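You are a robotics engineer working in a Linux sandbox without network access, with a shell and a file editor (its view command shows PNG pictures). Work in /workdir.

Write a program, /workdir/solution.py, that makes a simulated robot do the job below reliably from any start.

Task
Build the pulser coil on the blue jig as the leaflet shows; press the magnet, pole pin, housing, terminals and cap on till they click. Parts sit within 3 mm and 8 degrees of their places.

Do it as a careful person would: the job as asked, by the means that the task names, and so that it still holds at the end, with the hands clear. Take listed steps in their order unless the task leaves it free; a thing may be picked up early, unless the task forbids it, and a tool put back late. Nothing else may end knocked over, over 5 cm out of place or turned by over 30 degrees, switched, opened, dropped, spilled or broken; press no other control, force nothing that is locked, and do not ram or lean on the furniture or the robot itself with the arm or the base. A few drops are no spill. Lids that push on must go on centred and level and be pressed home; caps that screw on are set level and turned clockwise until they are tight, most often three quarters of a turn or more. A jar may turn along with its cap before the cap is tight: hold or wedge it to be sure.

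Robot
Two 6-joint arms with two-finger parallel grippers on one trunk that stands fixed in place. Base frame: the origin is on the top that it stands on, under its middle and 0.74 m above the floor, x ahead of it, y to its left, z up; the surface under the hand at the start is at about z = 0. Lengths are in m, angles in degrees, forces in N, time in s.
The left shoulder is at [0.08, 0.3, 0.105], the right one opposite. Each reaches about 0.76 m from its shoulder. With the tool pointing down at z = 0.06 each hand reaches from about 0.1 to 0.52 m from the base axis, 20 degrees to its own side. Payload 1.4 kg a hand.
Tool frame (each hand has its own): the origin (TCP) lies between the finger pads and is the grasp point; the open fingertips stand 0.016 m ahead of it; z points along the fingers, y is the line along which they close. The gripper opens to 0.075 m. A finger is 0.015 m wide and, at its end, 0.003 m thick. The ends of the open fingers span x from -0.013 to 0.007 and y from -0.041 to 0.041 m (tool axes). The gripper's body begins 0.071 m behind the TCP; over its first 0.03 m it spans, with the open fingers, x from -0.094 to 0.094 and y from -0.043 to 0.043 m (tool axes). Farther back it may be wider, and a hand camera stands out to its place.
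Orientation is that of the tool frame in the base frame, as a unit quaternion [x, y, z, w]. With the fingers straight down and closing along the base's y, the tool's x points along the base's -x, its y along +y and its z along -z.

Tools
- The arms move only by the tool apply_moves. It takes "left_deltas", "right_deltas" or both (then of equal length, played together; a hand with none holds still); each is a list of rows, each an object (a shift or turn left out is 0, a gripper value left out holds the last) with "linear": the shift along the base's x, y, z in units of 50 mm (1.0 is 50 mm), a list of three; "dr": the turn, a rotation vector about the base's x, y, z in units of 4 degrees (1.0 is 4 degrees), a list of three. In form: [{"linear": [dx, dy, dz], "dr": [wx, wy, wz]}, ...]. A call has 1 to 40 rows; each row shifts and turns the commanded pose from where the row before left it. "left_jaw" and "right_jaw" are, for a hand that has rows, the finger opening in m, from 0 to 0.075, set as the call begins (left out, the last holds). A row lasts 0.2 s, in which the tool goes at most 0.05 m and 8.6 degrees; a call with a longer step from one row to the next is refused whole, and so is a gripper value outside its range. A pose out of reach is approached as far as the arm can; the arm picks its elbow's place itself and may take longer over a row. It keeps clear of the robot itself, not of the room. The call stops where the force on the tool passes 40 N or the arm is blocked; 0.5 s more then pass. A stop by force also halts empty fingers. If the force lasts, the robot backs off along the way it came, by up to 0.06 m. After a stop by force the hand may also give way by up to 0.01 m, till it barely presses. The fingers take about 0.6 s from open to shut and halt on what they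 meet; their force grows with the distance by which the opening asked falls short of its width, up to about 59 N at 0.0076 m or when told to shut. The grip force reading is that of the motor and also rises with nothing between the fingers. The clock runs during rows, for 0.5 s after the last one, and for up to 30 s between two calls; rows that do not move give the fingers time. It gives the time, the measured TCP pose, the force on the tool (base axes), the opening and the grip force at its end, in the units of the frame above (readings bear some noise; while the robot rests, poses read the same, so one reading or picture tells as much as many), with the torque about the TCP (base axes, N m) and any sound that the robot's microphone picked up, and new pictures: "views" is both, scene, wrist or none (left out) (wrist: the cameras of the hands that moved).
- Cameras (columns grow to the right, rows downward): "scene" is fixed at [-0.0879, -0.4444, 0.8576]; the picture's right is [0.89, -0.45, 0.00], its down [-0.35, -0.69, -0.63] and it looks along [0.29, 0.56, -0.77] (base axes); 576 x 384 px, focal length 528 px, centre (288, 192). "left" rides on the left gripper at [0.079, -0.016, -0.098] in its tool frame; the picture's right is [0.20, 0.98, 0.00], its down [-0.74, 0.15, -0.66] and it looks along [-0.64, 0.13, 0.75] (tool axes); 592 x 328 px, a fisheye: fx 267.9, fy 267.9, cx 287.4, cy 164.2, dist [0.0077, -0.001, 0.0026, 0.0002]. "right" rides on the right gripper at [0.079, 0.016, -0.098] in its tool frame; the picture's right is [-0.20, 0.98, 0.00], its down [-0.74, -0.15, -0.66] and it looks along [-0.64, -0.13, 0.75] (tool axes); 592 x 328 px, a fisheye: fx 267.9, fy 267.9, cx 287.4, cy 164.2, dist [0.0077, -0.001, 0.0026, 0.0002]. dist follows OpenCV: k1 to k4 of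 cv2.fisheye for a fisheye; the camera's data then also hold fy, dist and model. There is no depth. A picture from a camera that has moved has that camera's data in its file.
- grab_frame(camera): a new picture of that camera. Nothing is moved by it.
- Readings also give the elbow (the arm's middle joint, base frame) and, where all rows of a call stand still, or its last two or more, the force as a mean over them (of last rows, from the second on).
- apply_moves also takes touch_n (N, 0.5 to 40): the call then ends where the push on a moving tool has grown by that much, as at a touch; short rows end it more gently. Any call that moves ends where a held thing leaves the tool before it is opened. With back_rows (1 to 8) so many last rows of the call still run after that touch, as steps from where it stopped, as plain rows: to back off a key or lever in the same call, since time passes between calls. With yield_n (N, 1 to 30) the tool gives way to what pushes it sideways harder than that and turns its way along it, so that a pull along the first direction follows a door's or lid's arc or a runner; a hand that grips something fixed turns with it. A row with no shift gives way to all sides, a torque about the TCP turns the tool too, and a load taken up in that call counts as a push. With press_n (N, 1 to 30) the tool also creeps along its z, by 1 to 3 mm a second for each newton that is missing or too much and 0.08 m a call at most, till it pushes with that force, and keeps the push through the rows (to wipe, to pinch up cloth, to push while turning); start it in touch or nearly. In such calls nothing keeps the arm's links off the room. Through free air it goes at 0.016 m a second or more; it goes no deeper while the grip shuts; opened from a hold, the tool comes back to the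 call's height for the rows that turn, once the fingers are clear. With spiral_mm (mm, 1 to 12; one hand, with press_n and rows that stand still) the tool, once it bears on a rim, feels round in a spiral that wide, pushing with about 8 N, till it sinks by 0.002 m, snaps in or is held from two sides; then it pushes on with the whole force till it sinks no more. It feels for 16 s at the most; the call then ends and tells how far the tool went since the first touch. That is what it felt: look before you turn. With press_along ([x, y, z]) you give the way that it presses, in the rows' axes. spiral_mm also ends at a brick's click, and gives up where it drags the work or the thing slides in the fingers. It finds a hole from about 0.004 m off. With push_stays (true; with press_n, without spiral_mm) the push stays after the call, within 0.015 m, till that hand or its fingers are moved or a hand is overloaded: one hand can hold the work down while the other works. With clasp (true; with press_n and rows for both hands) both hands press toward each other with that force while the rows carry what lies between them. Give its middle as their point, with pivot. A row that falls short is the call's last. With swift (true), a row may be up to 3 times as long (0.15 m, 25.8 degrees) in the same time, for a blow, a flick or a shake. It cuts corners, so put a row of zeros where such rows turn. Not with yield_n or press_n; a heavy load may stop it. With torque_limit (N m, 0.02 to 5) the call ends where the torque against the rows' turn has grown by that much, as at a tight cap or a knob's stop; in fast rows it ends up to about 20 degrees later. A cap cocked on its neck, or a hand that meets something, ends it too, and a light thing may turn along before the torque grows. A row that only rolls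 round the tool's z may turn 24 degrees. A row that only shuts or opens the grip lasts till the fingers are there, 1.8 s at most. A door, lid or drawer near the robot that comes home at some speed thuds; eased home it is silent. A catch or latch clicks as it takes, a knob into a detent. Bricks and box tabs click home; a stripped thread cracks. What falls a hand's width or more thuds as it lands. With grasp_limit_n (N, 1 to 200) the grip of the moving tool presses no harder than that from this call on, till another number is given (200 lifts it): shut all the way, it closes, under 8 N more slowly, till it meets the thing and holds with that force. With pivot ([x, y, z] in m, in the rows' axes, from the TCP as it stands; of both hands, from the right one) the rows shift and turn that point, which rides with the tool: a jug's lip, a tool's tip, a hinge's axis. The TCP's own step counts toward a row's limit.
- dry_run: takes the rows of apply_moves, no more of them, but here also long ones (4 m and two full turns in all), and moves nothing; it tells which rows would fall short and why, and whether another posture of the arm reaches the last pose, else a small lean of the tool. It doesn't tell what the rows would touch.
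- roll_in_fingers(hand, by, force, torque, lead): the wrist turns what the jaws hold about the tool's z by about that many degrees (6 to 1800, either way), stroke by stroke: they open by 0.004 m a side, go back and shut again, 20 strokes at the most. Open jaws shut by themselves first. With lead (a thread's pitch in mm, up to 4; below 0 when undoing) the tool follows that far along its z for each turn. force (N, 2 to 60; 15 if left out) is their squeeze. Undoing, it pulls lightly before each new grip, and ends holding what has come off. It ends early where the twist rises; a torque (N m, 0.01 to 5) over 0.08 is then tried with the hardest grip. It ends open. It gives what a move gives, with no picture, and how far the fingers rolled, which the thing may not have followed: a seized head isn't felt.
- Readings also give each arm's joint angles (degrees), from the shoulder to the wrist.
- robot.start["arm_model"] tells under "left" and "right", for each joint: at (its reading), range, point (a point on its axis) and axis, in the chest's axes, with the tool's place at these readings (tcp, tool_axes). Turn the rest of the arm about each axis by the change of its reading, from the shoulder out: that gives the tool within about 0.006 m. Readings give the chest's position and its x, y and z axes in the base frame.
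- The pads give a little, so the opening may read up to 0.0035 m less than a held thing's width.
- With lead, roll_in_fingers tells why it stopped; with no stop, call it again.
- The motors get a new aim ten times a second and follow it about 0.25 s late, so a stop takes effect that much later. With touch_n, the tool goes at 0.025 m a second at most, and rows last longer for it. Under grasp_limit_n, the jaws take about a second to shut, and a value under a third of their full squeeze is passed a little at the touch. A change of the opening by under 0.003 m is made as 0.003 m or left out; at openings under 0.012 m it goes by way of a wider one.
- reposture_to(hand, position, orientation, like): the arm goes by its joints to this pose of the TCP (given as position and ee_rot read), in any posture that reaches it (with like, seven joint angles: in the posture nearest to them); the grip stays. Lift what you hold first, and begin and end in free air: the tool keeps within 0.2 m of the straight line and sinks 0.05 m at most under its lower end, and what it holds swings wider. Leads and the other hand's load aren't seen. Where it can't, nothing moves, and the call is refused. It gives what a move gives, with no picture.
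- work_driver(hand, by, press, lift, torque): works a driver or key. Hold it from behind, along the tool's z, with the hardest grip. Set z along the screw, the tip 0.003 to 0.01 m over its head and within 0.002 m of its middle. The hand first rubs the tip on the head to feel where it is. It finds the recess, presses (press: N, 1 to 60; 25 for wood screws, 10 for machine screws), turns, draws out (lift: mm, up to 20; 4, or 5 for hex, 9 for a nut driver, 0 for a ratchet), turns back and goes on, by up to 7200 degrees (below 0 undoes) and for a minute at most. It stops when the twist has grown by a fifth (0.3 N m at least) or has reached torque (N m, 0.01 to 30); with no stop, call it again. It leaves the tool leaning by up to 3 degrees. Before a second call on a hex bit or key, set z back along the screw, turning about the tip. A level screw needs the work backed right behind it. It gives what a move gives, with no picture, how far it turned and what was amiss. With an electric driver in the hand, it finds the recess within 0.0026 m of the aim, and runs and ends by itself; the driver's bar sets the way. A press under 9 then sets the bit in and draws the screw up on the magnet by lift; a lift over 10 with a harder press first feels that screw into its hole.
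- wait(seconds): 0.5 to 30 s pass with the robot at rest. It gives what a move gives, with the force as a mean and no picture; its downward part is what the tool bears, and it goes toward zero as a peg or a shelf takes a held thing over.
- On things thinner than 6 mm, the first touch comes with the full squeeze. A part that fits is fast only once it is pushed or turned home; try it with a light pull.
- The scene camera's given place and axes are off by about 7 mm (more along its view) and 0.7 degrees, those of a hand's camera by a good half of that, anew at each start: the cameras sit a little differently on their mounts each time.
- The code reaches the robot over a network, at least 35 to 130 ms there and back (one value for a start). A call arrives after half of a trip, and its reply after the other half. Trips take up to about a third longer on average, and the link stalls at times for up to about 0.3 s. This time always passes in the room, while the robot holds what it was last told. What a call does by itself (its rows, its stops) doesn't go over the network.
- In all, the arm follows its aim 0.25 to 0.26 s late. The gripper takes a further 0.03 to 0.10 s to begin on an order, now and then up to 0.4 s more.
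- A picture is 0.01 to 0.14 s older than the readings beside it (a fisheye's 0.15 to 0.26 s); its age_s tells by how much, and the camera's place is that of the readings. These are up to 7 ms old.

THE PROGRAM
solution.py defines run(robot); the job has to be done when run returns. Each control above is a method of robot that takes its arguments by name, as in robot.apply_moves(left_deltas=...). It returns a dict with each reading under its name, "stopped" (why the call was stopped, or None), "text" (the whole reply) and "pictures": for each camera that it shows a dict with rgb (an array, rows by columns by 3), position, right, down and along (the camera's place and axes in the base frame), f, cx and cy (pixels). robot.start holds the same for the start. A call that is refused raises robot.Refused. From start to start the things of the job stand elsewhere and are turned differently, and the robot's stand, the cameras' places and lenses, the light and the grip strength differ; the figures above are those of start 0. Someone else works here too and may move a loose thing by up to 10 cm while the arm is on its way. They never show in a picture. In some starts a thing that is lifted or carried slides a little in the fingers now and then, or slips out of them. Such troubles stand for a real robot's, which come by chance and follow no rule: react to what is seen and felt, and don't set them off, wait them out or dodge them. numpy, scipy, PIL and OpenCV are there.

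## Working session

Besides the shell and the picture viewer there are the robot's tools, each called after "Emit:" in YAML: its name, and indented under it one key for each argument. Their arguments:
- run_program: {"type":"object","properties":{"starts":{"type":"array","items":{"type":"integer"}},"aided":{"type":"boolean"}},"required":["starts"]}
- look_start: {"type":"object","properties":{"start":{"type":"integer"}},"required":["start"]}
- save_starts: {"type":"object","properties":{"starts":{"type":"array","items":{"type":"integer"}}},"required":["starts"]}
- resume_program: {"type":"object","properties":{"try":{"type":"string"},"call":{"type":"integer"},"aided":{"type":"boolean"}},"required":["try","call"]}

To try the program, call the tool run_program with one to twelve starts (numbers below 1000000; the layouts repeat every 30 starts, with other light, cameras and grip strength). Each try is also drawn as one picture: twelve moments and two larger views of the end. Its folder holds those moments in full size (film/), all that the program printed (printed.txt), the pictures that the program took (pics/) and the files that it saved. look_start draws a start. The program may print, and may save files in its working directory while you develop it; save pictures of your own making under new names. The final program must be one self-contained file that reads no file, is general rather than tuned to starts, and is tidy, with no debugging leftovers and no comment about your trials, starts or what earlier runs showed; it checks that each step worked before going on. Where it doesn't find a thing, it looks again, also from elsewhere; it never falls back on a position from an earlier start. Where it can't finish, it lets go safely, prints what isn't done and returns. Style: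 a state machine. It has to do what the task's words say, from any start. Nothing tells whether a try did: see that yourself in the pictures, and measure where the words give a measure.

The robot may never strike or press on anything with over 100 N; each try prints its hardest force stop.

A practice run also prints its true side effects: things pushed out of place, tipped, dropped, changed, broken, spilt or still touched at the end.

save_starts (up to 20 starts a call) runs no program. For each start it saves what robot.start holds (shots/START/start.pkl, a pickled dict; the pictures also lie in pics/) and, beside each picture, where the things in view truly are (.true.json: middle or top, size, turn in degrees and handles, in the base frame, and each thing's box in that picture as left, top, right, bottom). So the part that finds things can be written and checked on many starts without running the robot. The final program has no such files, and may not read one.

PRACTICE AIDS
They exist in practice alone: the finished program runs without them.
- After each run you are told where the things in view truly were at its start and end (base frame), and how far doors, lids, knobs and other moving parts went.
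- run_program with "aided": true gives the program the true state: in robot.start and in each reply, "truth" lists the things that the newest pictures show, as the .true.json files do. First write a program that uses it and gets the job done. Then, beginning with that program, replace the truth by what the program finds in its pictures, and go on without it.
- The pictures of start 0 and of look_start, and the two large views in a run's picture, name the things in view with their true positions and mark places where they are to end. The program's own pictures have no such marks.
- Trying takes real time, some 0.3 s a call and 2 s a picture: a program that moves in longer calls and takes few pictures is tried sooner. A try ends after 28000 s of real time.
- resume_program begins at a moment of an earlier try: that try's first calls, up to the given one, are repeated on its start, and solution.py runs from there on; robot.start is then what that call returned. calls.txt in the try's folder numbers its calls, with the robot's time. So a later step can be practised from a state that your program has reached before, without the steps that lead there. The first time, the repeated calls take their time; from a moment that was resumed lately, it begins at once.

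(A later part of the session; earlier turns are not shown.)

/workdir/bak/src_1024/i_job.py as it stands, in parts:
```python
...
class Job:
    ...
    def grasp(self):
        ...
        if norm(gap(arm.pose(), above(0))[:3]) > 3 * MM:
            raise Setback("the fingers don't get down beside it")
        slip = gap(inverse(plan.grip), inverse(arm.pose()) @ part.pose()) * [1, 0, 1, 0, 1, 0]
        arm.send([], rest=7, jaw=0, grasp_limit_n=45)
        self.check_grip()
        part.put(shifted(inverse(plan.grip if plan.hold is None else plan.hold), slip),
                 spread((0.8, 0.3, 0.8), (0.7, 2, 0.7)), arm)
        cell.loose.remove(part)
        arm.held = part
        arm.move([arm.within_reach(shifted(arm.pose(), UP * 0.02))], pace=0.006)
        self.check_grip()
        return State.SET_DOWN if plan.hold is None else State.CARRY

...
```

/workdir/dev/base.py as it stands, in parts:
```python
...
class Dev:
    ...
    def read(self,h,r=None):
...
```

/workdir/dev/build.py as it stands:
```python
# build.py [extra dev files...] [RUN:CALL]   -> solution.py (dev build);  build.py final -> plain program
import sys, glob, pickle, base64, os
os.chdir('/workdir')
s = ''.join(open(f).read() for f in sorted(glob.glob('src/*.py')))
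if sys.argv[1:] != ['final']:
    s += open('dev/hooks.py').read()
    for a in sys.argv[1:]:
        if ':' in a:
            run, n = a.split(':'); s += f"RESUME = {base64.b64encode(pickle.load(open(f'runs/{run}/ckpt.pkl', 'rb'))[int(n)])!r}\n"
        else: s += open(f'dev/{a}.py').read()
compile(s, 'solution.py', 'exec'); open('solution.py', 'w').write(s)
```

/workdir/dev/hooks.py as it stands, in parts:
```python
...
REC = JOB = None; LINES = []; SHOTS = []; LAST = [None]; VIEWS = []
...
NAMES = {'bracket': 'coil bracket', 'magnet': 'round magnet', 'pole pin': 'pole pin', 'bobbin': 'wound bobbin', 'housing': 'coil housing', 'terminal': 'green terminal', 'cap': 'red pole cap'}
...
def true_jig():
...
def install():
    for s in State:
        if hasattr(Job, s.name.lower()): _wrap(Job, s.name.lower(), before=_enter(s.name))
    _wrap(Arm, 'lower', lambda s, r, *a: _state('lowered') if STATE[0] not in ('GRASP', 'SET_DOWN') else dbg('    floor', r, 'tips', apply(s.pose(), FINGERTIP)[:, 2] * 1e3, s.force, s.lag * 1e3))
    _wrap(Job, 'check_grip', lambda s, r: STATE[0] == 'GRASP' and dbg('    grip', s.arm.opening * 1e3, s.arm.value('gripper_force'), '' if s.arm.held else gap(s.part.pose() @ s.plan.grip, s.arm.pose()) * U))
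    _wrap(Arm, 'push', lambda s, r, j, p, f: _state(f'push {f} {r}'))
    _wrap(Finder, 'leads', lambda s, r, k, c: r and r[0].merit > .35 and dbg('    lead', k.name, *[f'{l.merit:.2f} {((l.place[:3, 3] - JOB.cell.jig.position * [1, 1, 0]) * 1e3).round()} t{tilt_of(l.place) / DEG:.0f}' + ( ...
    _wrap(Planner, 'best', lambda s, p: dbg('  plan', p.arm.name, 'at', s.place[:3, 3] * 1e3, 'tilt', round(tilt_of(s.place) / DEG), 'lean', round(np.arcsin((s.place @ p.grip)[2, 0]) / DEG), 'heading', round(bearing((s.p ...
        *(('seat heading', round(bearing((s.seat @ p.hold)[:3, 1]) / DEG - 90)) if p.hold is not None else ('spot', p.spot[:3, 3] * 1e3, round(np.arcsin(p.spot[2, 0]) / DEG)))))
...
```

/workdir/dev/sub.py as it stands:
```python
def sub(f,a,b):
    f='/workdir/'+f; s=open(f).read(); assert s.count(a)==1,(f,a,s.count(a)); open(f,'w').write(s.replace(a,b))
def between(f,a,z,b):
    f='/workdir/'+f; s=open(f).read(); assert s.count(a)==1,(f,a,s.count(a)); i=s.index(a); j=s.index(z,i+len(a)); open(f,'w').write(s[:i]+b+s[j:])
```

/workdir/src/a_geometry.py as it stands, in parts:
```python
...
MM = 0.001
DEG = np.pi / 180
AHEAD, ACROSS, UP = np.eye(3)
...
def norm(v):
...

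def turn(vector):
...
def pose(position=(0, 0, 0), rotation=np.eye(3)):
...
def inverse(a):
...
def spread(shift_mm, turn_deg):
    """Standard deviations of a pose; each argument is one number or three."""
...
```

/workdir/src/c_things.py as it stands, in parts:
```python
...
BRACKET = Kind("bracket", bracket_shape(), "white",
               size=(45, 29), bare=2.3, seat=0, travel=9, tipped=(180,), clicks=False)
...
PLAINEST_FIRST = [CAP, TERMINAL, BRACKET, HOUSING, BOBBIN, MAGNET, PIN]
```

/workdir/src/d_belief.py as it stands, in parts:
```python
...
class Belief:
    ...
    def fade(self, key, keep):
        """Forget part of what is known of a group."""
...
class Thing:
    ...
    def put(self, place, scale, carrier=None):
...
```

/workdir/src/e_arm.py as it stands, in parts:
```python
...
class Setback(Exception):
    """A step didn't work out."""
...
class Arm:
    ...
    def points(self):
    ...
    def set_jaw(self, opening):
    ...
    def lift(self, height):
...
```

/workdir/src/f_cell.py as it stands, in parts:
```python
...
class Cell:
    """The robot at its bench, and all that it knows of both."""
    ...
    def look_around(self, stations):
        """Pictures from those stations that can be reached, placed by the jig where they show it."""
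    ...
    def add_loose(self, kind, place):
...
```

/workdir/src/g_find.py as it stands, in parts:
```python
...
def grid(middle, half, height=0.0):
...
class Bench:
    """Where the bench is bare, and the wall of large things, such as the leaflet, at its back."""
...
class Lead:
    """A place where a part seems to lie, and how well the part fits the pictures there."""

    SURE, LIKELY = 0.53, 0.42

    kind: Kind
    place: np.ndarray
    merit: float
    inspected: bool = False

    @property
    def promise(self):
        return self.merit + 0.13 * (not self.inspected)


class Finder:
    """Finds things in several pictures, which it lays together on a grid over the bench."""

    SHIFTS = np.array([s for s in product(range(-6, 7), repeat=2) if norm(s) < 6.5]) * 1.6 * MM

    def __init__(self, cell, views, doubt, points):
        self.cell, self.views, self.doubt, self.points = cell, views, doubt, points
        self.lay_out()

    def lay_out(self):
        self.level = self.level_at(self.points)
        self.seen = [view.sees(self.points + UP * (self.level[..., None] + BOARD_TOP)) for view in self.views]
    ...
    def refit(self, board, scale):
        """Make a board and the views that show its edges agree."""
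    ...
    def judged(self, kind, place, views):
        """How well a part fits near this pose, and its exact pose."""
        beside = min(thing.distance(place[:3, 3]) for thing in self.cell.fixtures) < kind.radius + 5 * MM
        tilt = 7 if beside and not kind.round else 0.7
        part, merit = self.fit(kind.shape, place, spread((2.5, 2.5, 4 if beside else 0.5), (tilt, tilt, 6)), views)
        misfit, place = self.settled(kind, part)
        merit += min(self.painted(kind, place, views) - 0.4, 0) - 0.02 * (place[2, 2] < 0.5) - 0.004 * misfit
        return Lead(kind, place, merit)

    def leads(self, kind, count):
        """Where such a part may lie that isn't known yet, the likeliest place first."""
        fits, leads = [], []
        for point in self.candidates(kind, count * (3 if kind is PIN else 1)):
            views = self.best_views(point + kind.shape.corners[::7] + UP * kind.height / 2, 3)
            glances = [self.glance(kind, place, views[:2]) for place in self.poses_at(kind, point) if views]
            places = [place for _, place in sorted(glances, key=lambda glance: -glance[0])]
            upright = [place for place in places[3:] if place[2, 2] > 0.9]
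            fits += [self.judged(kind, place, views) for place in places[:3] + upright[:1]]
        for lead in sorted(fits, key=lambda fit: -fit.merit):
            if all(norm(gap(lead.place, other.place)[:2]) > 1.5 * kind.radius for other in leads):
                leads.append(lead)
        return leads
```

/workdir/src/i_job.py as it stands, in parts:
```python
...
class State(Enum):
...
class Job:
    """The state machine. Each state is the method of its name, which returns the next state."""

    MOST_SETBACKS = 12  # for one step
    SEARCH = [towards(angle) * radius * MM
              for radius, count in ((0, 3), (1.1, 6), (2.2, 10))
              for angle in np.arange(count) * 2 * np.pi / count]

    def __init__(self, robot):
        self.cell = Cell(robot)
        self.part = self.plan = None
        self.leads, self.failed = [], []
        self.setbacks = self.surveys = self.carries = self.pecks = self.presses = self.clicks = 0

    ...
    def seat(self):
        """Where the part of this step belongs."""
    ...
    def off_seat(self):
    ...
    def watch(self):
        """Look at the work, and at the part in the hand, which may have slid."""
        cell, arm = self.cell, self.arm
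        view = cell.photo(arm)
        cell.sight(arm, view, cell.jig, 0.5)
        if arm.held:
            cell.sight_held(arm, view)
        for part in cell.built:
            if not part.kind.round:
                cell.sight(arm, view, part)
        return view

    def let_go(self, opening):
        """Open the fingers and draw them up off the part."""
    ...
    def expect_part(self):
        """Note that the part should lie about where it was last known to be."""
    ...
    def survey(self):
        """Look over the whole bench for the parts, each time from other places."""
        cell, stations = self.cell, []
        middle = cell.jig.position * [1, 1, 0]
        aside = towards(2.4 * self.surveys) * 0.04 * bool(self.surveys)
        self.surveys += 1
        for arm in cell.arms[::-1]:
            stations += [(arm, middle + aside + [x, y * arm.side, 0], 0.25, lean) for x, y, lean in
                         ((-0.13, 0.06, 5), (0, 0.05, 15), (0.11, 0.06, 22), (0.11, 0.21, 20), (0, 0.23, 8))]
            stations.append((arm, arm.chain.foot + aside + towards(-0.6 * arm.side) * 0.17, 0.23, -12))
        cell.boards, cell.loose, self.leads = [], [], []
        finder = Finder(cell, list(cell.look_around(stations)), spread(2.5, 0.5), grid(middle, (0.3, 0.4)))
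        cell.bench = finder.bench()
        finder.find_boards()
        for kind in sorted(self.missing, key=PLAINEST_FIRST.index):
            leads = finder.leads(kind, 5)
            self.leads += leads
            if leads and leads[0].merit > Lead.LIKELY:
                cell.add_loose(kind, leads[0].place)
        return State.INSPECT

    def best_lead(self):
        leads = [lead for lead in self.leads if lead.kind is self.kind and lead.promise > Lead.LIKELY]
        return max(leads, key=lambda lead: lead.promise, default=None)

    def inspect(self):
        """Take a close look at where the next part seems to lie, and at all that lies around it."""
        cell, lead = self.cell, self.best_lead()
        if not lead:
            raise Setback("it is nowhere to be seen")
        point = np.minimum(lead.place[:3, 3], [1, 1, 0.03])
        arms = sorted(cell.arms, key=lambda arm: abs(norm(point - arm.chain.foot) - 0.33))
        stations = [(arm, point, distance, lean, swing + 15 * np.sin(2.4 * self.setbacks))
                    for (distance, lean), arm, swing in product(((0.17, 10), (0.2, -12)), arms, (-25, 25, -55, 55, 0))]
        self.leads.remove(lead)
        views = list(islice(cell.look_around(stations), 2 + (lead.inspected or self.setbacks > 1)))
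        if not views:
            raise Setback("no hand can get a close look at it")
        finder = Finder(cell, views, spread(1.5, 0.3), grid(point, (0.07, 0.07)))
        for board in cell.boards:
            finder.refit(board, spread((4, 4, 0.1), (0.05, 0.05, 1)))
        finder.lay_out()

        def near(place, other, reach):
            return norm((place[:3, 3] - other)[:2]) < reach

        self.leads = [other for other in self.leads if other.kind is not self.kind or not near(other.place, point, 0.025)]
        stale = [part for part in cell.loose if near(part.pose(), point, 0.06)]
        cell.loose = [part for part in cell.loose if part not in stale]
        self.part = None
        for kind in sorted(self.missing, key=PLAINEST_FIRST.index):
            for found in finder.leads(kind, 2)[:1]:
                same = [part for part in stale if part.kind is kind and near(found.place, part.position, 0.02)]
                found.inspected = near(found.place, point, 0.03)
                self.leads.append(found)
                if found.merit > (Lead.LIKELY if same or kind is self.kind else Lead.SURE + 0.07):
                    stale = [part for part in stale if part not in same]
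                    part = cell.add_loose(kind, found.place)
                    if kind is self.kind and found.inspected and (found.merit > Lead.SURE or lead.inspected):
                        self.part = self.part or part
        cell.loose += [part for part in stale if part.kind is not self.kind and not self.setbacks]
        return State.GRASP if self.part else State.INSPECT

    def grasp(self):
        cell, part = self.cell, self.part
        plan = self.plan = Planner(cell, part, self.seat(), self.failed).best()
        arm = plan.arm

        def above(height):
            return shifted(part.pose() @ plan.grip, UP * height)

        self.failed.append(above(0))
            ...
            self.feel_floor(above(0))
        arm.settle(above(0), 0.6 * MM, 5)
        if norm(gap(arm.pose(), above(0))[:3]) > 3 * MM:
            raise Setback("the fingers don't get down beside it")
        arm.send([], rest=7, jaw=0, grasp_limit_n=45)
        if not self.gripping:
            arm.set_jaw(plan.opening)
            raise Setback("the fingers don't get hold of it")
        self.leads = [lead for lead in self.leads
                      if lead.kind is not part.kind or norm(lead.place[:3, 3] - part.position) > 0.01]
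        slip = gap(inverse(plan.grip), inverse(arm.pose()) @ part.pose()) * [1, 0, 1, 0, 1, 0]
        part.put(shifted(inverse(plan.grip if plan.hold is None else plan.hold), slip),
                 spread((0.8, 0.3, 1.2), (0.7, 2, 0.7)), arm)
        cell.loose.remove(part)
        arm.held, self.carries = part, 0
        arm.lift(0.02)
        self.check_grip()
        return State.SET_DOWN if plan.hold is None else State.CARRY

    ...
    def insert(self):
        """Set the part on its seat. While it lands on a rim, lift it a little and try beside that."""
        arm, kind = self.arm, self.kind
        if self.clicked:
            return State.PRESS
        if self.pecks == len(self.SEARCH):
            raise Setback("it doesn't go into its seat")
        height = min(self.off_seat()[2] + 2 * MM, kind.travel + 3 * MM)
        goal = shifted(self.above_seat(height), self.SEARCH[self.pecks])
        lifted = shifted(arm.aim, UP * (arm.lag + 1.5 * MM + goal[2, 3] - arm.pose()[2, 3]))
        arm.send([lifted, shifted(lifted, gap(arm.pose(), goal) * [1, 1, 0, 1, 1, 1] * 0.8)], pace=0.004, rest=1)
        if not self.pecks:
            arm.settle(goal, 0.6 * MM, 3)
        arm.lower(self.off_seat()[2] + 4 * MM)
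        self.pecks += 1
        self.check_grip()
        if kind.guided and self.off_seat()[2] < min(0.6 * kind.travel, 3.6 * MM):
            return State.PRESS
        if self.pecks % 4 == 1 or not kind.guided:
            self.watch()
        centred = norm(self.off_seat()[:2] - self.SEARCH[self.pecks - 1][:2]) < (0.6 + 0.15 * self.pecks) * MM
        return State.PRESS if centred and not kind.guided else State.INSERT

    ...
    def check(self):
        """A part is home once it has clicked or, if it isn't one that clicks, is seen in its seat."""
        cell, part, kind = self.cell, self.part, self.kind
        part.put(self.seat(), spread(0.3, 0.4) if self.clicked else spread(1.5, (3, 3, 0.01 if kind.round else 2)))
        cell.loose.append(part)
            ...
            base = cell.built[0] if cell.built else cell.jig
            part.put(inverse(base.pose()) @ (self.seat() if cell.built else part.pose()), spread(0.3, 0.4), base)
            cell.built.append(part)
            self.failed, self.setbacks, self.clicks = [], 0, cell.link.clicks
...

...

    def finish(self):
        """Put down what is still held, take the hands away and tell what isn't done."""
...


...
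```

```bash
cd /workdir && cat > tmp/e.py <<'E'
exec(open('/workdir/dev/sub.py').read())
f='src/g_find.py'
between(f,'    """A place where a part seems to lie','class Finder','''    """A place where a part seems to lie. Above zero, its merit leaves no doubt."""

    LIKELY = -0.11

    kind: Kind
    place: np.ndarray
    merit: float
    inspected: bool = False

    @property
    def promise(self):
        return self.merit + 0.1 * (not self.inspected)

    def near(self, point, reach):
        return norm((self.place[:3, 3] - point)[:2]) < reach


''')
sub(f,"    SHIFTS = np",'''    CHANCE = {"red": 0.35, "green": 0.35, "white": 0.45, "black": 0.56, "steel": 0.51}  # how well other things fit
    SHIFTS = np''')
sub(f,"return Lead(kind, place, merit)","return Lead(kind, place, merit - self.CHANCE[kind.paint])")
f='src/i_job.py'
sub(f,'''        self.leads, self.failed = [], []
        self.setbacks = self.surveys = self.carries''','''        self.leads, self.visited, self.failed = [], [], []
        self.setbacks = self.surveys = self.searches = self.carries''')
sub(f,"cell.boards, cell.loose, self.leads = [], [], []","cell.boards, cell.loose, self.leads, self.visited = [], [], [], []")
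sub(f,"self.leads += leads\n","self.leads += leads[:2 + 3 * self.searches]\n")
between(f,"    def best_lead(self):","    def grasp(self):",'''    def best_lead(self):
        """A doubtful find counts only once the whole bench has been searched for a better one."""
        leads = [lead for lead in self.leads if lead.kind is self.kind and len(self.visited) < 10
                 and lead.promise > (0 if lead.inspected and not self.searches else Lead.LIKELY)]
        return max(leads, key=lambda lead: lead.promise, default=None)

    def inspect(self):
        """Take a close look at where the next part seems to lie, and at all that lies around it."""
        cell, lead = self.cell, self.best_lead()
        if not lead:
            self.searches += 1
            raise Setback("it isn't in sight")
        self.leads.remove(lead)
        point = np.minimum(lead.place[:3, 3], [1, 1, 0.03])
        self.visited.append(point)
        arms = sorted(cell.arms, key=lambda arm: abs(norm(point - arm.chain.foot) - 0.33))
        stations = [(arm, point, distance, lean, swing + 15 * np.sin(2.4 * self.setbacks))
                    for (distance, lean), arm, swing in product(((0.17, 10), (0.2, -12)), arms, (-25, 25, -55, 55, 0))]
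        views = list(islice(cell.look_around(stations), 2 + (self.setbacks > 1)))
        if not views:
            raise Setback("no hand can get a close look at it")
        finder = Finder(cell, views, spread(1.5, 0.3), grid(point, (0.07, 0.07)))
        for board in cell.boards:
            finder.refit(board, spread((4, 4, 0.1), (0.05, 0.05, 1)))
        finder.lay_out()

        self.leads = [other for other in self.leads if other.kind is not self.kind or not other.near(point, 0.02)]
        stale = [part for part in cell.loose if lead.near(part.position, 0.06)]
        cell.loose = [part for part in cell.loose if part not in stale]
        wanted = []
        for kind in sorted(self.missing, key=PLAINEST_FIRST.index):
            for found in finder.leads(kind, 2)[:1]:
                found.inspected = any(found.near(spot, 0.03) for spot in self.visited)
                self.leads.append(found)
                same = [part for part in stale if part.kind is kind and found.near(part.position, 0.02)]
                if found.merit > (Lead.LIKELY if same or kind is self.kind else 0.05):
                    stale = [part for part in stale if part not in same]
                    part = cell.add_loose(kind, found.place)
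                    if kind is self.kind and found.near(point, 0.03):
                        wanted += [part] * bool(found.merit > 0 or lead.inspected and self.searches)
        cell.loose += [part for part in stale if part.kind is not self.kind and not self.setbacks]
        if not wanted:
            return State.INSPECT
        self.part = wanted[0]
        return State.GRASP

''')
between(f,"        self.leads = [lead for lead in self.leads\n                      if lead.kind is not part.kind","        slip = gap",'''        self.leads = [lead for lead in self.leads if lead.kind is not part.kind or not lead.near(part.position, 0.01)]
        self.visited, self.searches, self.carries, self.clicks = [], 0, 0, cell.link.clicks
''')
sub(f,"arm.held, self.carries = part, 0","arm.held = part")
sub(f,"""            part.put(inverse(base.pose()) @ (self.seat() if cell.built else part.pose()), spread(0.3, 0.4), base)
""","""            part.put(inverse(base.pose()) @ self.seat(), spread(0.3, 0.4) if cell.built else self.BRACKET_PLAY, base)
""")
sub(f,"    SEARCH = [","    BRACKET_PLAY = spread((0.8, 0.8, 0.1), (0.1, 0.1, 1.2))\n    SEARCH = [")
sub(f,'''        for part in cell.built:
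            if not part.kind.round:
''','''        for part in cell.built:
            if part.kind is BRACKET:
                cell.belief.fade(part, 0.95)
            if not part.kind.round:
''')
between(f,"        if self.clicked:\n            return State.RELEASE\n        if self.plan and self.arm.held:","    def finish",'''        if self.plan and self.clicked:
            return State.RELEASE
        if self.plan and self.arm.held:
            self.arm.set_jaw(0)
            if self.gripping:
                self.arm.lift(0.015)
                return State.CARRY if self.plan.hold is not None and self.carries < 2 else State.SET_DOWN
            self.let_go(self.plan.width + 6 * MM)
            if norm(self.off_seat()[:2]) < 4 * MM:
                return State.CHECK
            self.expect_part()
        for arm in cell.arms:
            if arm.pose()[2, 3] < 0.06:
                arm.lift(0.065 - arm.pose()[2, 3])
        return State.INSPECT if self.best_lead() else State.SURVEY

''')
sub('dev/hooks.py',"r[0].merit > .35","r[0].merit > -.12"); sub('dev/hooks.py',"if l.merit > .35","if l.merit > -.12")
open('/workdir/dev/aid.py','w').write('''
def leads(self, kind, count):
    c = self.cell; off = c.jig.position - true_jig()
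    L = [Lead(kind, pose(t['centre'] + off, turn(UP * t['yaw'] * DEG) @ turn(AHEAD * t['tilt'] * DEG)), .2) for t in REC.all if t['name'] == NAMES[kind.name]]
    return [l for l in L if not any(l.near(p.position, .005) for p in c.loose)]
Finder.leads = leads
Finder.bench = lambda s: Bench(s.points[0, 0], np.uint8(np.abs(s.points[..., 1]) < .25), np.uint8(s.points[..., 0] > true_jig()[0] + .19))
Finder.find_boards = lambda s: None
Cell.glimpse_jig = lambda *a: None
Cell.sight_held = lambda *a: None
''')
E
python3 tmp/e.py && python3 dev/build.py aid && timeout 500 python3 dev/fake.py 011_start33 && grep -v 'push\|lowered' tmp/dbg.txt | cut -c1-150 | tail -25
```

```text
The coil is built.
[344]     ## apply_moves  
[345]     ## apply_moves  
[346]     ## apply_moves  
[346]     grip 14.00 0.0 
[346] == CARRY cap cpu 24
[347]     ## apply_moves  
[349]     ## apply_moves  
[350]     ## apply_moves  
[351]     ## apply_moves  
[352] == INSERT cap cpu 24
[353]     ## apply_moves  
[354]     ## apply_moves  
[355]     ## apply_moves  
[356]     ## apply_moves  heard: snap
[357]     ## apply_moves  heard: snap
[358] == PRESS cap cpu 24
[359]     ## apply_moves  heard: snap
[360]     ## apply_moves  
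[360] == RELEASE cap cpu 24
[361]     ## apply_moves  
[362]     ## apply_moves  
[362] == CHECK cap cpu 24
[363] == FINISH  cpu 24
[364]     ## apply_moves  
[364] real 23 s cpu 24
```

```bash
cd /workdir && python3 dev/build.py
```

```text
(no output)
```

Emit:
run_program:
  starts: [2,5,6,7,14,17]
  aided: true

```text
start 2: the program ran to its end; ended at 1350 s after 841 calls; force stops 0; side effects: none; picture: runs/015_start2/film.png
truly, at the start (base frame, m): coil bracket middle [0.432, 0.03, 0.006], turned -14.0 degrees; wound bobbin middle [0.488, 0.097, 0.007], turned 101.0 degrees; round magnet middle [0.398, 0.213, 0.005], turned -139.0 degrees; pole pin middle [0.324, 0.175, 0.022], turned 158.0 degrees; coil housing middle [0.212, -0.026, 0.015], turned -96.0 degrees; green terminal middle [0.269, -0.106, 0.013], turned 97.0 degrees; red pole cap middle [0.527, -0.313, 0.006], turned 83.0 degrees; yellow plug middle [0.401, 0.282, 0.007], turned -90.0 degrees; yellow plug middle [0.401, 0.338, 0.007], turned -90.0 degrees; white plug middle [0.401, 0.402, 0.007], turned -90.0 degrees; short parts board middle [0.34, -0.21, 0.009], turned -90.0 degrees; yellow lead middle [0.285, 0.31, 0.003]; white plug middle [0.401, 0.458, 0.007], turned -90.0 degrees; white lead middle [0.285, 0.43, 0.003]; long parts board middle [0.271, 0.118, 0.005], turned -88.0 degrees; green plug middle [0.401, 0.52, 0.006], turned -90.0 degrees
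truly, at the end (base frame, m): coil bracket middle [0.34, -0.04, 0.022], turned -90.0 degrees; round magnet middle [0.34, -0.04, 0.028], turned -169.0 degrees; coil housing middle [0.34, -0.04, 0.038], turned -90.0 degrees; green terminal middle [0.34, -0.056, 0.059], turned 140.0 degrees; red pole cap middle [0.34, -0.04, 0.06], turned -128.0 degrees; yellow lead middle [0.285, 0.31, 0.003]; white lead middle [0.285, 0.43, 0.003]; yellow plug middle [0.401, 0.338, 0.007], turned -90.0 degrees; white plug middle [0.401, 0.402, 0.007], turned -90.0 degrees; yellow plug middle [0.401, 0.282, 0.007], turned -90.0 degrees; white plug middle [0.401, 0.458, 0.007], turned -90.0 degrees; short parts board middle [0.34, -0.21, 0.009], turned -90.0 degrees; green plug middle [0.401, 0.52, 0.006], turned -90.0 degrees; long parts board middle [0.271, 0.118, 0.005], turned -88.0 degrees; wiring chart middle [0.64, 0.55, 0.18], turned -90.0 degrees; coil leaflet middle [0.603, -0.026, 0.133], turned -95.0 degrees
pole pin: it doesn't click
pole pin: it doesn't click
pole pin: the left arm was stopped on its way
pole pin: it isn't in sight
pole pin: the left arm was stopped on its way
housing: it isn't in sight
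The coil is built.

start 5: the program ran to its end; ended at 213 s after 138 calls; force stops 1, the hardest at 51 N; side effects: none; picture: runs/015_start5/film.png
truly, at the start (base frame, m): coil bracket middle [0.465, 0.106, 0.006], turned 106.0 degrees; wound bobbin middle [0.157, 0.047, 0.007], turned 34.0 degrees; round magnet middle [0.434, 0.12, 0.005], turned -178.0 degrees; pole pin middle [0.436, 0.198, 0.013], turned -163.0 degrees; coil housing middle [0.45, -0.181, 0.015], turned 147.0 degrees; green terminal middle [0.231, -0.273, 0.013], turned 120.0 degrees; green terminal middle [0.241, -0.335, 0.013], turned -28.0 degrees; red pole cap middle [0.437, -0.069, 0.006], turned 12.0 degrees; yellow plug middle [0.401, 0.288, 0.007], turned -90.0 degrees; white plug middle [0.401, 0.352, 0.007], turned -90.0 degrees; yellow plug middle [0.401, 0.232, 0.007], turned -90.0 degrees; short parts board middle [0.352, -0.262, 0.009], turned -92.0 degrees; white plug middle [0.401, 0.408, 0.007], turned -90.0 degrees; yellow lead middle [0.285, 0.26, 0.003]; white lead middle [0.285, 0.38, 0.003]; green plug middle [0.401, 0.47, 0.006], turned -90.0 degrees
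truly, at the end (base frame, m): coil bracket middle [0.557, 0.096, 0.006], turned 112.0 degrees; wound bobbin middle [0.157, 0.047, 0.007], turned 34.0 degrees; round magnet middle [0.434, 0.12, 0.005], turned -178.0 degrees; coil housing middle [0.45, -0.181, 0.015], turned 147.0 degrees; green terminal middle [0.231, -0.273, 0.013], turned 120.0 degrees; green terminal middle [0.241, -0.335, 0.013], turned -28.0 degrees; red pole cap middle [0.437, -0.069, 0.006], turned 12.0 degrees; yellow plug middle [0.401, 0.232, 0.007], turned -90.0 degrees; white plug middle [0.401, 0.352, 0.007], turned -90.0 degrees; short parts board middle [0.352, -0.262, 0.009], turned -92.0 degrees; yellow lead middle [0.285, 0.26, 0.003]; white plug middle [0.401, 0.408, 0.007], turned -90.0 degrees; long parts board middle [0.317, 0.071, 0.005], turned -79.0 degrees; white lead middle [0.285, 0.38, 0.003]; green plug middle [0.401, 0.47, 0.006], turned -90.0 degrees; wiring chart middle [0.64, 0.5, 0.18], turned -90.0 degrees
bracket: no hand can get a close look at it
bracket: the left arm was stopped on its way
bracket: no hand can get a close look at it
bracket: the left arm was stopped on its way
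bracket: the left arm was stopped on its way
bracket: the left arm was stopped on its way
bracket: the left arm was stopped on its way
bracket: the left arm was stopped on its way
bracket: the left arm was stopped on its way
bracket: the left arm was stopped on its way
bracket: the left arm was stopped on its way
bracket: the left arm was stopped on its way
bracket: the left arm was stopped on its way
Not done: bracket, magnet, pole pin, bobbin, housing, terminal, terminal, cap

start 6: the program ran to its end; ended at 2396 s after 1544 calls; force stops 0; side effects: none; picture: runs/015_start6/film.png
truly, at the start (base frame, m): coil bracket middle [0.273, 0.149, 0.015], turned -170.0 degrees; wound bobbin middle [0.433, -0.016, 0.007], turned -69.0 degrees; round magnet middle [0.39, 0.108, 0.014], turned -31.0 degrees; pole pin middle [0.492, 0.15, 0.013], turned -168.0 degrees; coil housing middle [0.275, -0.239, 0.024], turned -115.0 degrees; green terminal middle [0.477, 0.002, 0.013], turned 44.0 degrees; green terminal middle [0.383, -0.028, 0.013], turned 144.0 degrees; red pole cap middle [0.243, 0.007, 0.006], turned 165.0 degrees; yellow plug middle [0.401, 0.332, 0.007], turned -90.0 degrees; yellow plug middle [0.401, 0.388, 0.007], turned -90.0 degrees; yellow lead middle [0.285, 0.36, 0.003]; long parts board middle [0.323, 0.177, 0.005], turned -100.0 degrees; white plug middle [0.401, 0.452, 0.007], turned -90.0 degrees; short parts board middle [0.271, -0.187, 0.009], turned -75.0 degrees; white plug middle [0.401, 0.508, 0.007], turned -90.0 degrees; white lead middle [0.285, 0.48, 0.003]
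truly, at the end (base frame, m): coil bracket middle [0.402, 0.003, 0.015], turned 106.0 degrees; wound bobbin middle [0.229, 0.002, 0.011], turned -105.0 degrees; pole pin middle [0.288, 0.0, 0.005], turned -175.0 degrees; coil housing middle [0.418, 0.008, 0.015], turned -74.0 degrees; green terminal middle [0.331, 0.002, 0.021], turned 161.0 degrees; green terminal middle [0.338, 0.023, 0.029], turned -75.0 degrees; red pole cap middle [0.216, 0.026, 0.006], turned 160.0 degrees; yellow lead middle [0.285, 0.36, 0.003]; yellow plug middle [0.401, 0.332, 0.007], turned -90.0 degrees; yellow plug middle [0.401, 0.388, 0.007], turned -90.0 degrees; white lead middle [0.285, 0.48, 0.003]; white plug middle [0.401, 0.452, 0.007], turned -90.0 degrees; long parts board middle [0.323, 0.177, 0.005], turned -100.0 degrees; short parts board middle [0.271, -0.187, 0.009], turned -75.0 degrees; white plug middle [0.401, 0.508, 0.007], turned -90.0 degrees; wiring chart middle [0.64, 0.6, 0.18], turned -90.0 degrees
magnet: it doesn't go into its seat
magnet: it doesn't go into its seat
magnet: it isn't in sight
pole pin: it isn't in sight
pole pin: the right arm was stopped on its way
pole pin: no hand can get a close look at it
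pole pin: the left arm was stopped on its way
housing: it doesn't go into its seat
housing: it doesn't go into its seat
housing: it doesn't go into its seat
terminal: the fingers don't get hold of it
terminal: the left arm was stopped on its way
terminal: it doesn't sit right
terminal: it doesn't sit right
terminal: the fingers don't get hold of it
terminal: the fingers don't get hold of it
terminal: it doesn't sit right
terminal: it isn't in sight
terminal: the right arm was stopped on its way
terminal: the left arm was stopped on its way
terminal: the left arm was stopped on its way
terminal: it doesn't sit right
terminal: it isn't in sight
Not done: terminal, terminal, cap

start 7: the program ran to its end; ended at 640 s after 455 calls; force stops 0; side effects: none; picture: runs/015_start7/film.png
truly, at the start (base frame, m): coil bracket middle [0.295, 0.262, 0.015], turned 164.0 degrees; wound bobbin middle [0.409, 0.015, 0.007], turned 132.0 degrees; round magnet middle [0.494, 0.199, 0.005], turned -104.0 degrees; coil housing middle [0.217, -0.145, 0.015], turned 156.0 degrees; green terminal middle [0.278, 0.199, 0.022], turned 82.0 degrees; green terminal middle [0.461, -0.247, 0.013], turned -106.0 degrees; red pole cap middle [0.455, 0.129, 0.006], turned 19.0 degrees; yellow plug middle [0.401, 0.332, 0.007], turned -90.0 degrees; yellow plug middle [0.401, 0.388, 0.007], turned -90.0 degrees; short parts board middle [0.367, -0.196, 0.009], turned -76.0 degrees; yellow lead middle [0.285, 0.36, 0.003]; long parts board middle [0.299, 0.203, 0.005], turned -82.0 degrees; white plug middle [0.401, 0.452, 0.007], turned -90.0 degrees; white plug middle [0.401, 0.508, 0.007], turned -90.0 degrees; white lead middle [0.285, 0.48, 0.003]; green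 plug middle [0.401, 0.57, 0.006], turned -90.0 degrees
truly, at the end (base frame, m): coil bracket middle [0.34, 0.01, 0.022], turned 90.0 degrees; coil housing middle [0.34, 0.01, 0.038], turned 90.0 degrees; green terminal middle [0.34, 0.025, 0.059], turned 22.0 degrees; green terminal middle [0.339, -0.006, 0.059], turned 29.0 degrees; red pole cap middle [0.34, 0.01, 0.06], turned -84.0 degrees; yellow lead middle [0.285, 0.36, 0.003]; yellow plug middle [0.401, 0.332, 0.007], turned -90.0 degrees; yellow plug middle [0.401, 0.388, 0.007], turned -90.0 degrees; white lead middle [0.285, 0.48, 0.003]; long parts board middle [0.299, 0.203, 0.005], turned -82.0 degrees; short parts board middle [0.367, -0.196, 0.009], turned -76.0 degrees; coil leaflet middle [0.614, -0.091, 0.133], turned -89.0 degrees; wiring chart middle [0.64, 0.6, 0.18], turned -90.0 degrees
The coil is built.

start 14: the program ran to its end; ended at 1217 s after 776 calls; force stops 0; side effects: none; picture: runs/015_start14/film.png
truly, at the start (base frame, m): coil bracket middle [0.387, -0.137, 0.006], turned -124.0 degrees; wound bobbin middle [0.177, 0.064, 0.007], turned -155.0 degrees; round magnet middle [0.421, 0.029, 0.005], turned 94.0 degrees; pole pin middle [0.351, 0.172, 0.022], turned -131.0 degrees; coil housing middle [0.408, 0.079, 0.015], turned -21.0 degrees; green terminal middle [0.368, 0.068, 0.005], turned 103.0 degrees; green terminal middle [0.37, 0.086, 0.005], turned 131.0 degrees; red pole cap middle [0.216, -0.118, 0.015], turned 140.0 degrees; yellow plug middle [0.401, 0.332, 0.007], turned -90.0 degrees; yellow plug middle [0.401, 0.388, 0.007], turned -90.0 degrees; yellow lead middle [0.285, 0.36, 0.003]; long parts board middle [0.327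, 0.173, 0.005], turned -86.0 degrees; white plug middle [0.401, 0.452, 0.007], turned -90.0 degrees; white plug middle [0.401, 0.508, 0.007], turned -90.0 degrees; white lead middle [0.285, 0.48, 0.003]; green plug middle [0.401, 0.57, 0.006], turned -90.0 degrees
truly, at the end (base frame, m): coil bracket middle [0.34, 0.01, 0.022], turned -90.0 degrees; coil housing middle [0.34, 0.01, 0.038], turned 90.0 degrees; green terminal middle [0.368, 0.068, 0.005], turned 103.0 degrees; green terminal middle [0.34, 0.025, 0.059], turned -94.0 degrees; red pole cap middle [0.216, -0.118, 0.015], turned 140.0 degrees; yellow lead middle [0.285, 0.36, 0.003]; yellow plug middle [0.401, 0.332, 0.007], turned -90.0 degrees; yellow plug middle [0.401, 0.388, 0.007], turned -90.0 degrees; white lead middle [0.285, 0.48, 0.003]; white plug middle [0.401, 0.452, 0.007], turned -90.0 degrees; long parts board middle [0.327, 0.173, 0.005], turned -86.0 degrees; white plug middle [0.401, 0.508, 0.007], turned -90.0 degrees; short parts board middle [0.229, -0.088, 0.009], turned -69.0 degrees; wiring chart middle [0.64, 0.6, 0.18], turned -90.0 degrees; coil leaflet middle [0.597, 0.031, 0.133], turned -89.0 degrees
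housing: it isn't in sight
terminal: it doesn't go into its seat
terminal: it doesn't sit right
terminal: neither hand can take it where it lies
terminal: neither hand can take it where it lies
terminal: neither hand can take it where it lies
terminal: neither hand can take it where it lies
terminal: neither hand can take it where it lies
terminal: neither hand can take it where it lies
terminal: neither hand can take it where it lies
terminal: neither hand can take it where it lies
terminal: neither hand can take it where it lies
terminal: neither hand can take it where it lies
Not done: terminal, terminal, cap

start 17: the program ran to its end; ended at 1229 s after 731 calls; force stops 22, the hardest at 43 N; side effects: none; picture: runs/015_start17/film.png
truly, at the start (base frame, m): coil bracket middle [0.166, 0.108, 0.006], turned 116.0 degrees; wound bobbin middle [0.368, 0.29, 0.007], turned 105.0 degrees; round magnet middle [0.178, 0.021, 0.005], turned 75.0 degrees; pole pin middle [0.421, 0.237, 0.005], turned -47.0 degrees; coil housing middle [0.405, -0.288, 0.015], turned 137.0 degrees; green terminal middle [0.311, 0.09, 0.022], turned -80.0 degrees; green terminal middle [0.242, -0.188, 0.013], turned 162.0 degrees; red pole cap middle [0.244, 0.033, 0.006], turned 137.0 degrees; yellow plug middle [0.401, 0.332, 0.007], turned -90.0 degrees; yellow plug middle [0.401, 0.388, 0.007], turned -90.0 degrees; yellow lead middle [0.285, 0.36, 0.003]; short parts board middle [0.34, -0.16, 0.009], turned -90.0 degrees; white plug middle [0.401, 0.452, 0.007], turned -90.0 degrees; long parts board middle [0.331, 0.151, 0.005], turned -93.0 degrees; white plug middle [0.401, 0.508, 0.007], turned -90.0 degrees; white lead middle [0.285, 0.48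, 0.003]
truly, at the end (base frame, m): coil bracket middle [0.34, 0.01, 0.022], turned 90.0 degrees; coil housing middle [0.34, 0.01, 0.038], turned 90.0 degrees; green terminal middle [0.34, -0.005, 0.059], turned -128.0 degrees; green terminal middle [0.34, 0.026, 0.059], turned -111.0 degrees; red pole cap middle [0.34, 0.01, 0.06], turned 163.0 degrees; yellow lead middle [0.285, 0.36, 0.003]; yellow plug middle [0.401, 0.332, 0.007], turned -90.0 degrees; white plug middle [0.401, 0.452, 0.007], turned -90.0 degrees; short parts board middle [0.34, -0.16, 0.009], turned -90.0 degrees; long parts board middle [0.331, 0.151, 0.005], turned -93.0 degrees; coil leaflet middle [0.583, -0.037, 0.133], turned -90.0 degrees
pole pin: it isn't where it was
pole pin: it isn't where it was
pole pin: the fingers don't get down beside it
pole pin: it isn't in sight
pole pin: the fingers don't get down beside it
pole pin: the fingers don't get down beside it
pole pin: the fingers don't get down beside it
pole pin: the left arm was stopped on its way
The coil is built.
```

```bash
cd /workdir; for s in 2 5 6 7 14 17; do tail -1 runs/015_start$s/dbg.txt; done; dev/d 015_start6 150 | grep -v 'see jig\|see fing' | sed -n '3,62p'
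```

```text
[841] real 2089 s cpu 307
[138] real 495 s cpu 136
[1544] real 3302 s cpu 533
[455] real 1004 s cpu 133
[776] real 1770 s cpu 253
[731] real 1662 s cpu 293
[26] == SURVEY bracket cpu 4
[63] lead cap 0.42 [-98. -4. 6.] t0
[63] lead terminal 0.25 [137. -5. 12.] t0 0.24 [44. -36. 12.] t0
[63] lead terminal 0.24 [44. -36. 12.] t0
[63] lead bracket 0.08 [-71. 140. 15.] t0
[63] lead housing 0.12 [-60. -252. 24.] t0
[63] lead bobbin -0.05 [94. -23. 6.] t0
[63] lead magnet -0.03 [46. 102. 14.] t0
[63] lead pole pin -0.03 [147. 145. 12.] t0 -0.11 [39. 384. 5.] t100 h61
[63] == INSPECT bracket cpu 62
[70] lead bracket 0.04 [-71. 140. 15.] t0
[70] lead pole pin -0.09 [-3. 63. 8.] t100 h-32
[70] == GRASP bracket cpu 82
[72] plan left at [262.9 154.3 15.] tilt 0 lean 0 heading 11 w 29 39 cost 1.77 risk 0.02 seat heading -89
[74] l see bracket ok sc 0.62 sh 0.92 su 1 [-0.2 1. -1.3 0.2 -0.3 -0.3] at [-71.7 140.8 14.9] tilt 0.3 true [-67. 139. 15.] 0
[80] l see bracket ok sc 0.58 sh 0.94 su 1 [0.1 -0.1 -0.4 -0.3 -0.3 -0.] at [-71.7 140.8 14.9] tilt 0.3 true [-67. 139. 15.] 0
[83] grip 27.90 42.1 
[83] == CARRY bracket cpu 83
[85] l see bracket ok sc 0.45 sh 0.85 su 0 [0. 0.1 0.2 0.1 0.2 0.2] at [1.2 0.4 42.7] tilt 0.5 true [2. -0. 44.] 1
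[85] l see bracket ok sc 0.45 sh 0.85 su 0 [0. 0.1 0.2 0.1 0.2 0.2] at [1.2 0.4 42.7] tilt 0.5 true [2. -0. 44.] 1
[87] l see bracket ok sc 0.46 sh 0.85 su 0 [0. -0. 0.1 -0.2 -0. 0.] at [0.6 -0.2 35.4] tilt 0.6 true [1. -1. 36.] 1
[87] l see bracket ok sc 0.46 sh 0.85 su 0 [0. -0.1 0.1 -0.2 -0. 0.] at [0.6 -0.2 35.5] tilt 0.7 true [1. -1. 36.] 1
[87] == INSERT bracket cpu 84
[93] lowered off [0.5 -1.4 8.9 -0.3 -0.2 -0.1] F [1.4 -1.6 5.4] lag [-0.7 0.5 -7.1] w 27.90
[94] l see bracket ok sc 0.48 sh 0.85 su 1 [0.1 0.1 0.1 -0.2 0.1 0.1] at [0.6 -1.4 30.7] tilt 0.5 true [1. -2. 31.] 1
[94] l see bracket ok sc 0.48 sh 0.85 su 1 [0.1 0.1 0.1 -0.2 0.1 0.1] at [0.6 -1.4 30.8] tilt 0.6 true [1. -2. 31.] 1
[98] lowered off [-0.4 0.4 -0.1 0. 0.1 0.1] F [0.5 -0.5 4.3] lag [-0.6 -0.1 -7.1] w 27.90
[98] == PRESS bracket cpu 85
[99] push 6 True off [-0.2 0.8 -0.7 -0.1 0.2 0.1] F [0.5 0.1 5.6] lag [-4.9 1.2 -14.8] w 27.90
[100] push 1 True off [-0.5 1. -0.3 0.3 0.2 0.1] F [-0.2 1.1 -0.2] lag [-0.6 -0.3 -3.] w 27.90
[100] == RELEASE bracket cpu 85
[102] == CHECK bracket cpu 85
[103] l see bracket ok sc 0.57 sh 0.93 su 0 [-0.1 0.3 -0.3 -0.8 -0.3 -0.2] at [-0.1 0.3 21.8] tilt 0.8 true [0. -0. 22.] 0
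[103] == INSPECT magnet cpu 85
[109] lead magnet 0.06 [47. 100. 14.] t0
[109] lead pole pin -0.12 [5. 66. 8.] t100 h88
[109] == GRASP magnet cpu 100
[111] plan left at [381.9 113.9 13.8] tilt 0 lean 0 heading -30 w 14 24 cost 2.00 risk 0.00 seat heading -44
[113] l see magnet ok sc 0.61 sh 0.71 su 0 [0.9 -0.3 -2.7 -0.7 -0.7 -0.] at [46.9 100.2 13.8] tilt 0.0 true [50. 98. 14.] 0
[119] l see magnet ok sc 0.52 sh 0.71 su 1 [-1.7 1.5 2.9 -0.3 -0.1 -0.] at [47. 100.6 13.8] tilt 0.0 true [50. 98. 14.] 0
[124] floor True tips [9.6 10.3] [0.6 -0.5 5.5] 8.40
[132] grip 12.60 40.9 
[132] == CARRY magnet cpu 103
[134] l see magnet ok sc 0.61 sh 0.37 su 2 [3.1 -1.7 -5.3 2.4 2.6 0.1] at [-4.1 -4.3 44.3] tilt 2.7 true [-3. -4. 44.] 0
[134] l see magnet ok sc 0.66 sh 0.37 su 1 [2.8 -1.5 -4.7 3.5 3.5 0.1] at [-4.3 -4.2 44.5] tilt 5.1 true [-3. -4. 44.] 0
[134] l see bracket ok sc 0.53 sh 0.79 su 9 [-1. -0.8 0.2 0.5 -0.9 -0.4] at [-0.8 -0.8 22.] tilt 0.1 true [0. -0. 22.] 0
[137] lowered off [-3.3 -3.4 5.8 0.1 -0.3 0.3] F [1.1 -1.3 5.9] lag [-0.9 -0.9 -8.1] w 12.60
[138] l see magnet ok sc 0.51 sh 0.21 su 0 [3. -1.7 -4.6 0.5 0.4 0.] at [-4.3 -4. 33.] tilt 0.8 true [-4. -3. 33.] 3
[138] l see magnet ok sc 0.65 sh 0.20 su 1 [-0.6 0.6 0.7 3.3 3.4 0.1] at [-4.9 -3.4 33.6] tilt 4.4 true [-4. -3. 33.] 3
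[138] l see bracket ok sc 0.50 sh 0.73 su 9 [-0.1 -0.1 -0.1 0.3 -0.9 -0.2] at [-0.9 -0.8 22.] tilt 0.1 true [0. -0. 22.] 0
[138] == INSERT magnet cpu 104
[144] lowered off [1.1 -0.5 5.1 -0.3 0. -0.2] F [1.4 -1.5 5.2] lag [-0.3 0.4 -7.1] w 12.60
[145] l see magnet ok sc 0.54 sh 0.63 su 4 [-5.5 4.2 7.3 4.6 2.9 -0.1] at [-2.2 -0.6 34.7] tilt 4.7 true [0. -2. 33.] 7
[145] l see magnet ok sc 0.59 sh 0.60 su 2 [-5.3 4.2 7.2 4.8 3.1 -0.1] at [-2.8 -0. 35.5] tilt 5.3 true [0. -2. 33.] 7
[145] l see bracket ok sc 0.49 sh 0.78 su 8 [-0.1 -0.1 -0.1 0.2 -0.9 -0.] at [-0.9 -0.9 22.] tilt 0.2 true [0. -0. 22.] 0
[148] lowered off [-0.7 0.9 6.3 0.6 0.3 -0.1] F [0.3 0. 4.1] lag [0.5 -0.6 -8.7] w 12.60
[151] lowered off [0.4 -1.5 7.1 0.1 0.2 -0.1] F [0.6 0.5 5.] lag [0.1 1.2 -8.3] w 12.60
[153] lowered off [0.4 -0.6 7. 0.1 0.2 0.] F [-0.1 0.4 5.7] lag [0.6 1.5 -6.7] w 12.60
[155] lowered off [1.3 0.3 6.8 0. 0. 0.3] F [0.2 -0.6 6.4] lag [-0.2 1.8 -6.8] w 12.60
[156] l see magnet ok sc 0.47 sh 0.91 su 9 [-8.9 5.8 9.8 2.9 2.2 -0.1] at [-0.3 -0.9 33.8] tilt 2.2 true [2. -2. 33.] 12
```

```bash
cd /workdir && python3 dev/show.py 015_start6 119,134,138,145,156 40; dev/d 015_start6 130 | grep -v 'see jig\|see fing\|lowered' | awk -F'[][]' '$2>215 && $2<480' | grep -v 'see magnet\|push' | head -50
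```

```text
[220] l see bracket ok sc 0.35 sh 0.94 su 5 [0.1 -0. -0.3 0.2 -0.2 0.2] at [-0.4 -0.1 21.3] tilt 0.4 true [0. -0. 22.] 0
[229] l see bracket ok sc 0.35 sh 0.93 su 5 [-0.1 0.1 -0.1 0.2 -0.5 -0.1] at [-0.5 -0.1 21.3] tilt 0.4 true [1. -0. 22.] 0
[238] l see bracket ok sc 0.35 sh 0.93 su 8 [-0.2 0.1 -0.2 0.4 -0.5 -0.2] at [-0.7 0.1 21.3] tilt 0.4 true [1. -1. 22.] 0
[242] !!! setback it doesn't go into its seat
[242] == RECOVER magnet cpu 108
[244] == SET_DOWN magnet cpu 108
[246] floor True tips [6.6 11.8] [-1. 1.5 9.8] 12.12
[249] == INSPECT magnet cpu 108
[258] lead magnet -0.02 [-182. -31. 5.] t0
[258] == INSPECT magnet cpu 115
[268] == INSPECT magnet cpu 126
[268] !!! setback it isn't in sight
[268] == RECOVER magnet cpu 126
[269] == INSPECT magnet cpu 126
[279] lead magnet 0.03 [-183. -32. 5.] t0
[279] == GRASP magnet cpu 133
[282] plan right at [151.5 -17.2 4.8] tilt 0 lean 0 heading 75 w 14 24 cost 2.03 risk 0.00 seat heading 46
[291] floor True tips [3. 3.6] [0.3 0.1 5.3] 7.40
[298] grip 12.60 43.8 
[298] == CARRY magnet cpu 135
[300] r see bracket ok sc 0.59 sh 0.87 su 4 [0.8 -0.1 -0.5 -0.1 -0.4 0.3] at [-0.1 -0.2 21.2] tilt 0.4 true [0. -0. 22.] 0
[304] r see bracket ok sc 0.54 sh 0.78 su 6 [0.3 -0.3 -0.3 0.3 -0.6 0.2] at [0. -0.5 21.1] tilt 0.4 true [0. -0. 22.] 0
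[304] == INSERT magnet cpu 136
[311] == PRESS magnet cpu 136
[315] ## apply_moves heard: snap
[316] == RELEASE magnet cpu 136
[318] == CHECK magnet cpu 136
[319] r see bracket ok sc 0.47 sh 0.87 su 4 [0.1 -0.1 -0.3 0.3 -0.6 0.3] at [0. -0.6 21.1] tilt 0.5 true [0. -0. 22.] 0
[319] == INSPECT pole pin cpu 137
[326] lead pole pin -0.03 [148. 145. 12.] t0 -0.11 [182. 118. 5.] t100 h85
[326] == INSPECT pole pin cpu 146
[332] == INSPECT pole pin cpu 159
[338] == INSPECT pole pin cpu 164
[344] lead bobbin -0.11 [41. 444. 11.] t90 h-89
[344] == INSPECT pole pin cpu 171
[350] lead cap 0.06 [123. 492. 7.] t90 h-47 -0.08 [119. 466. 7.] t90 h-91 -0.12 [113. 481. 6.] t0
[350] lead terminal 0.03 [23. 558. 12.] t0 -0.04 [50. 557. 12.] t0
[350] lead terminal 0.03 [23. 558. 12.] t0 -0.04 [50. 557. 12.] t0
[350] == INSPECT pole pin cpu 177
[356] lead terminal -0.01 [51. 564. 5.] t90 h-115 -0.06 [21. 560. 12.] t0
[356] lead terminal -0.01 [51. 564. 5.] t90 h-115 -0.06 [21. 560. 12.] t0
[356] lead bobbin -0.10 [39. 502. 11.] t90 h91
[356] == INSPECT pole pin cpu 183
[362] lead cap 0.08 [48. 688. 6.] t0 0.08 [21. 684. 6.] t0
[362] lead terminal 0.04 [49. 624. 5.] t90 h-178 -0.09 [22. 617. 12.] t0
[362] lead terminal 0.04 [49. 624. 5.] t90 h-178 -0.09 [22. 617. 12.] t0
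[362] == INSPECT pole pin cpu 192
[369] == INSPECT pole pin cpu 199
[376] lead cap 0.10 [46. 690. 7.] t90 h-178 0.08 [32. 689. 7.] t90 h179
[376] lead terminal 0.01 [29. 629. 12.] t0
```

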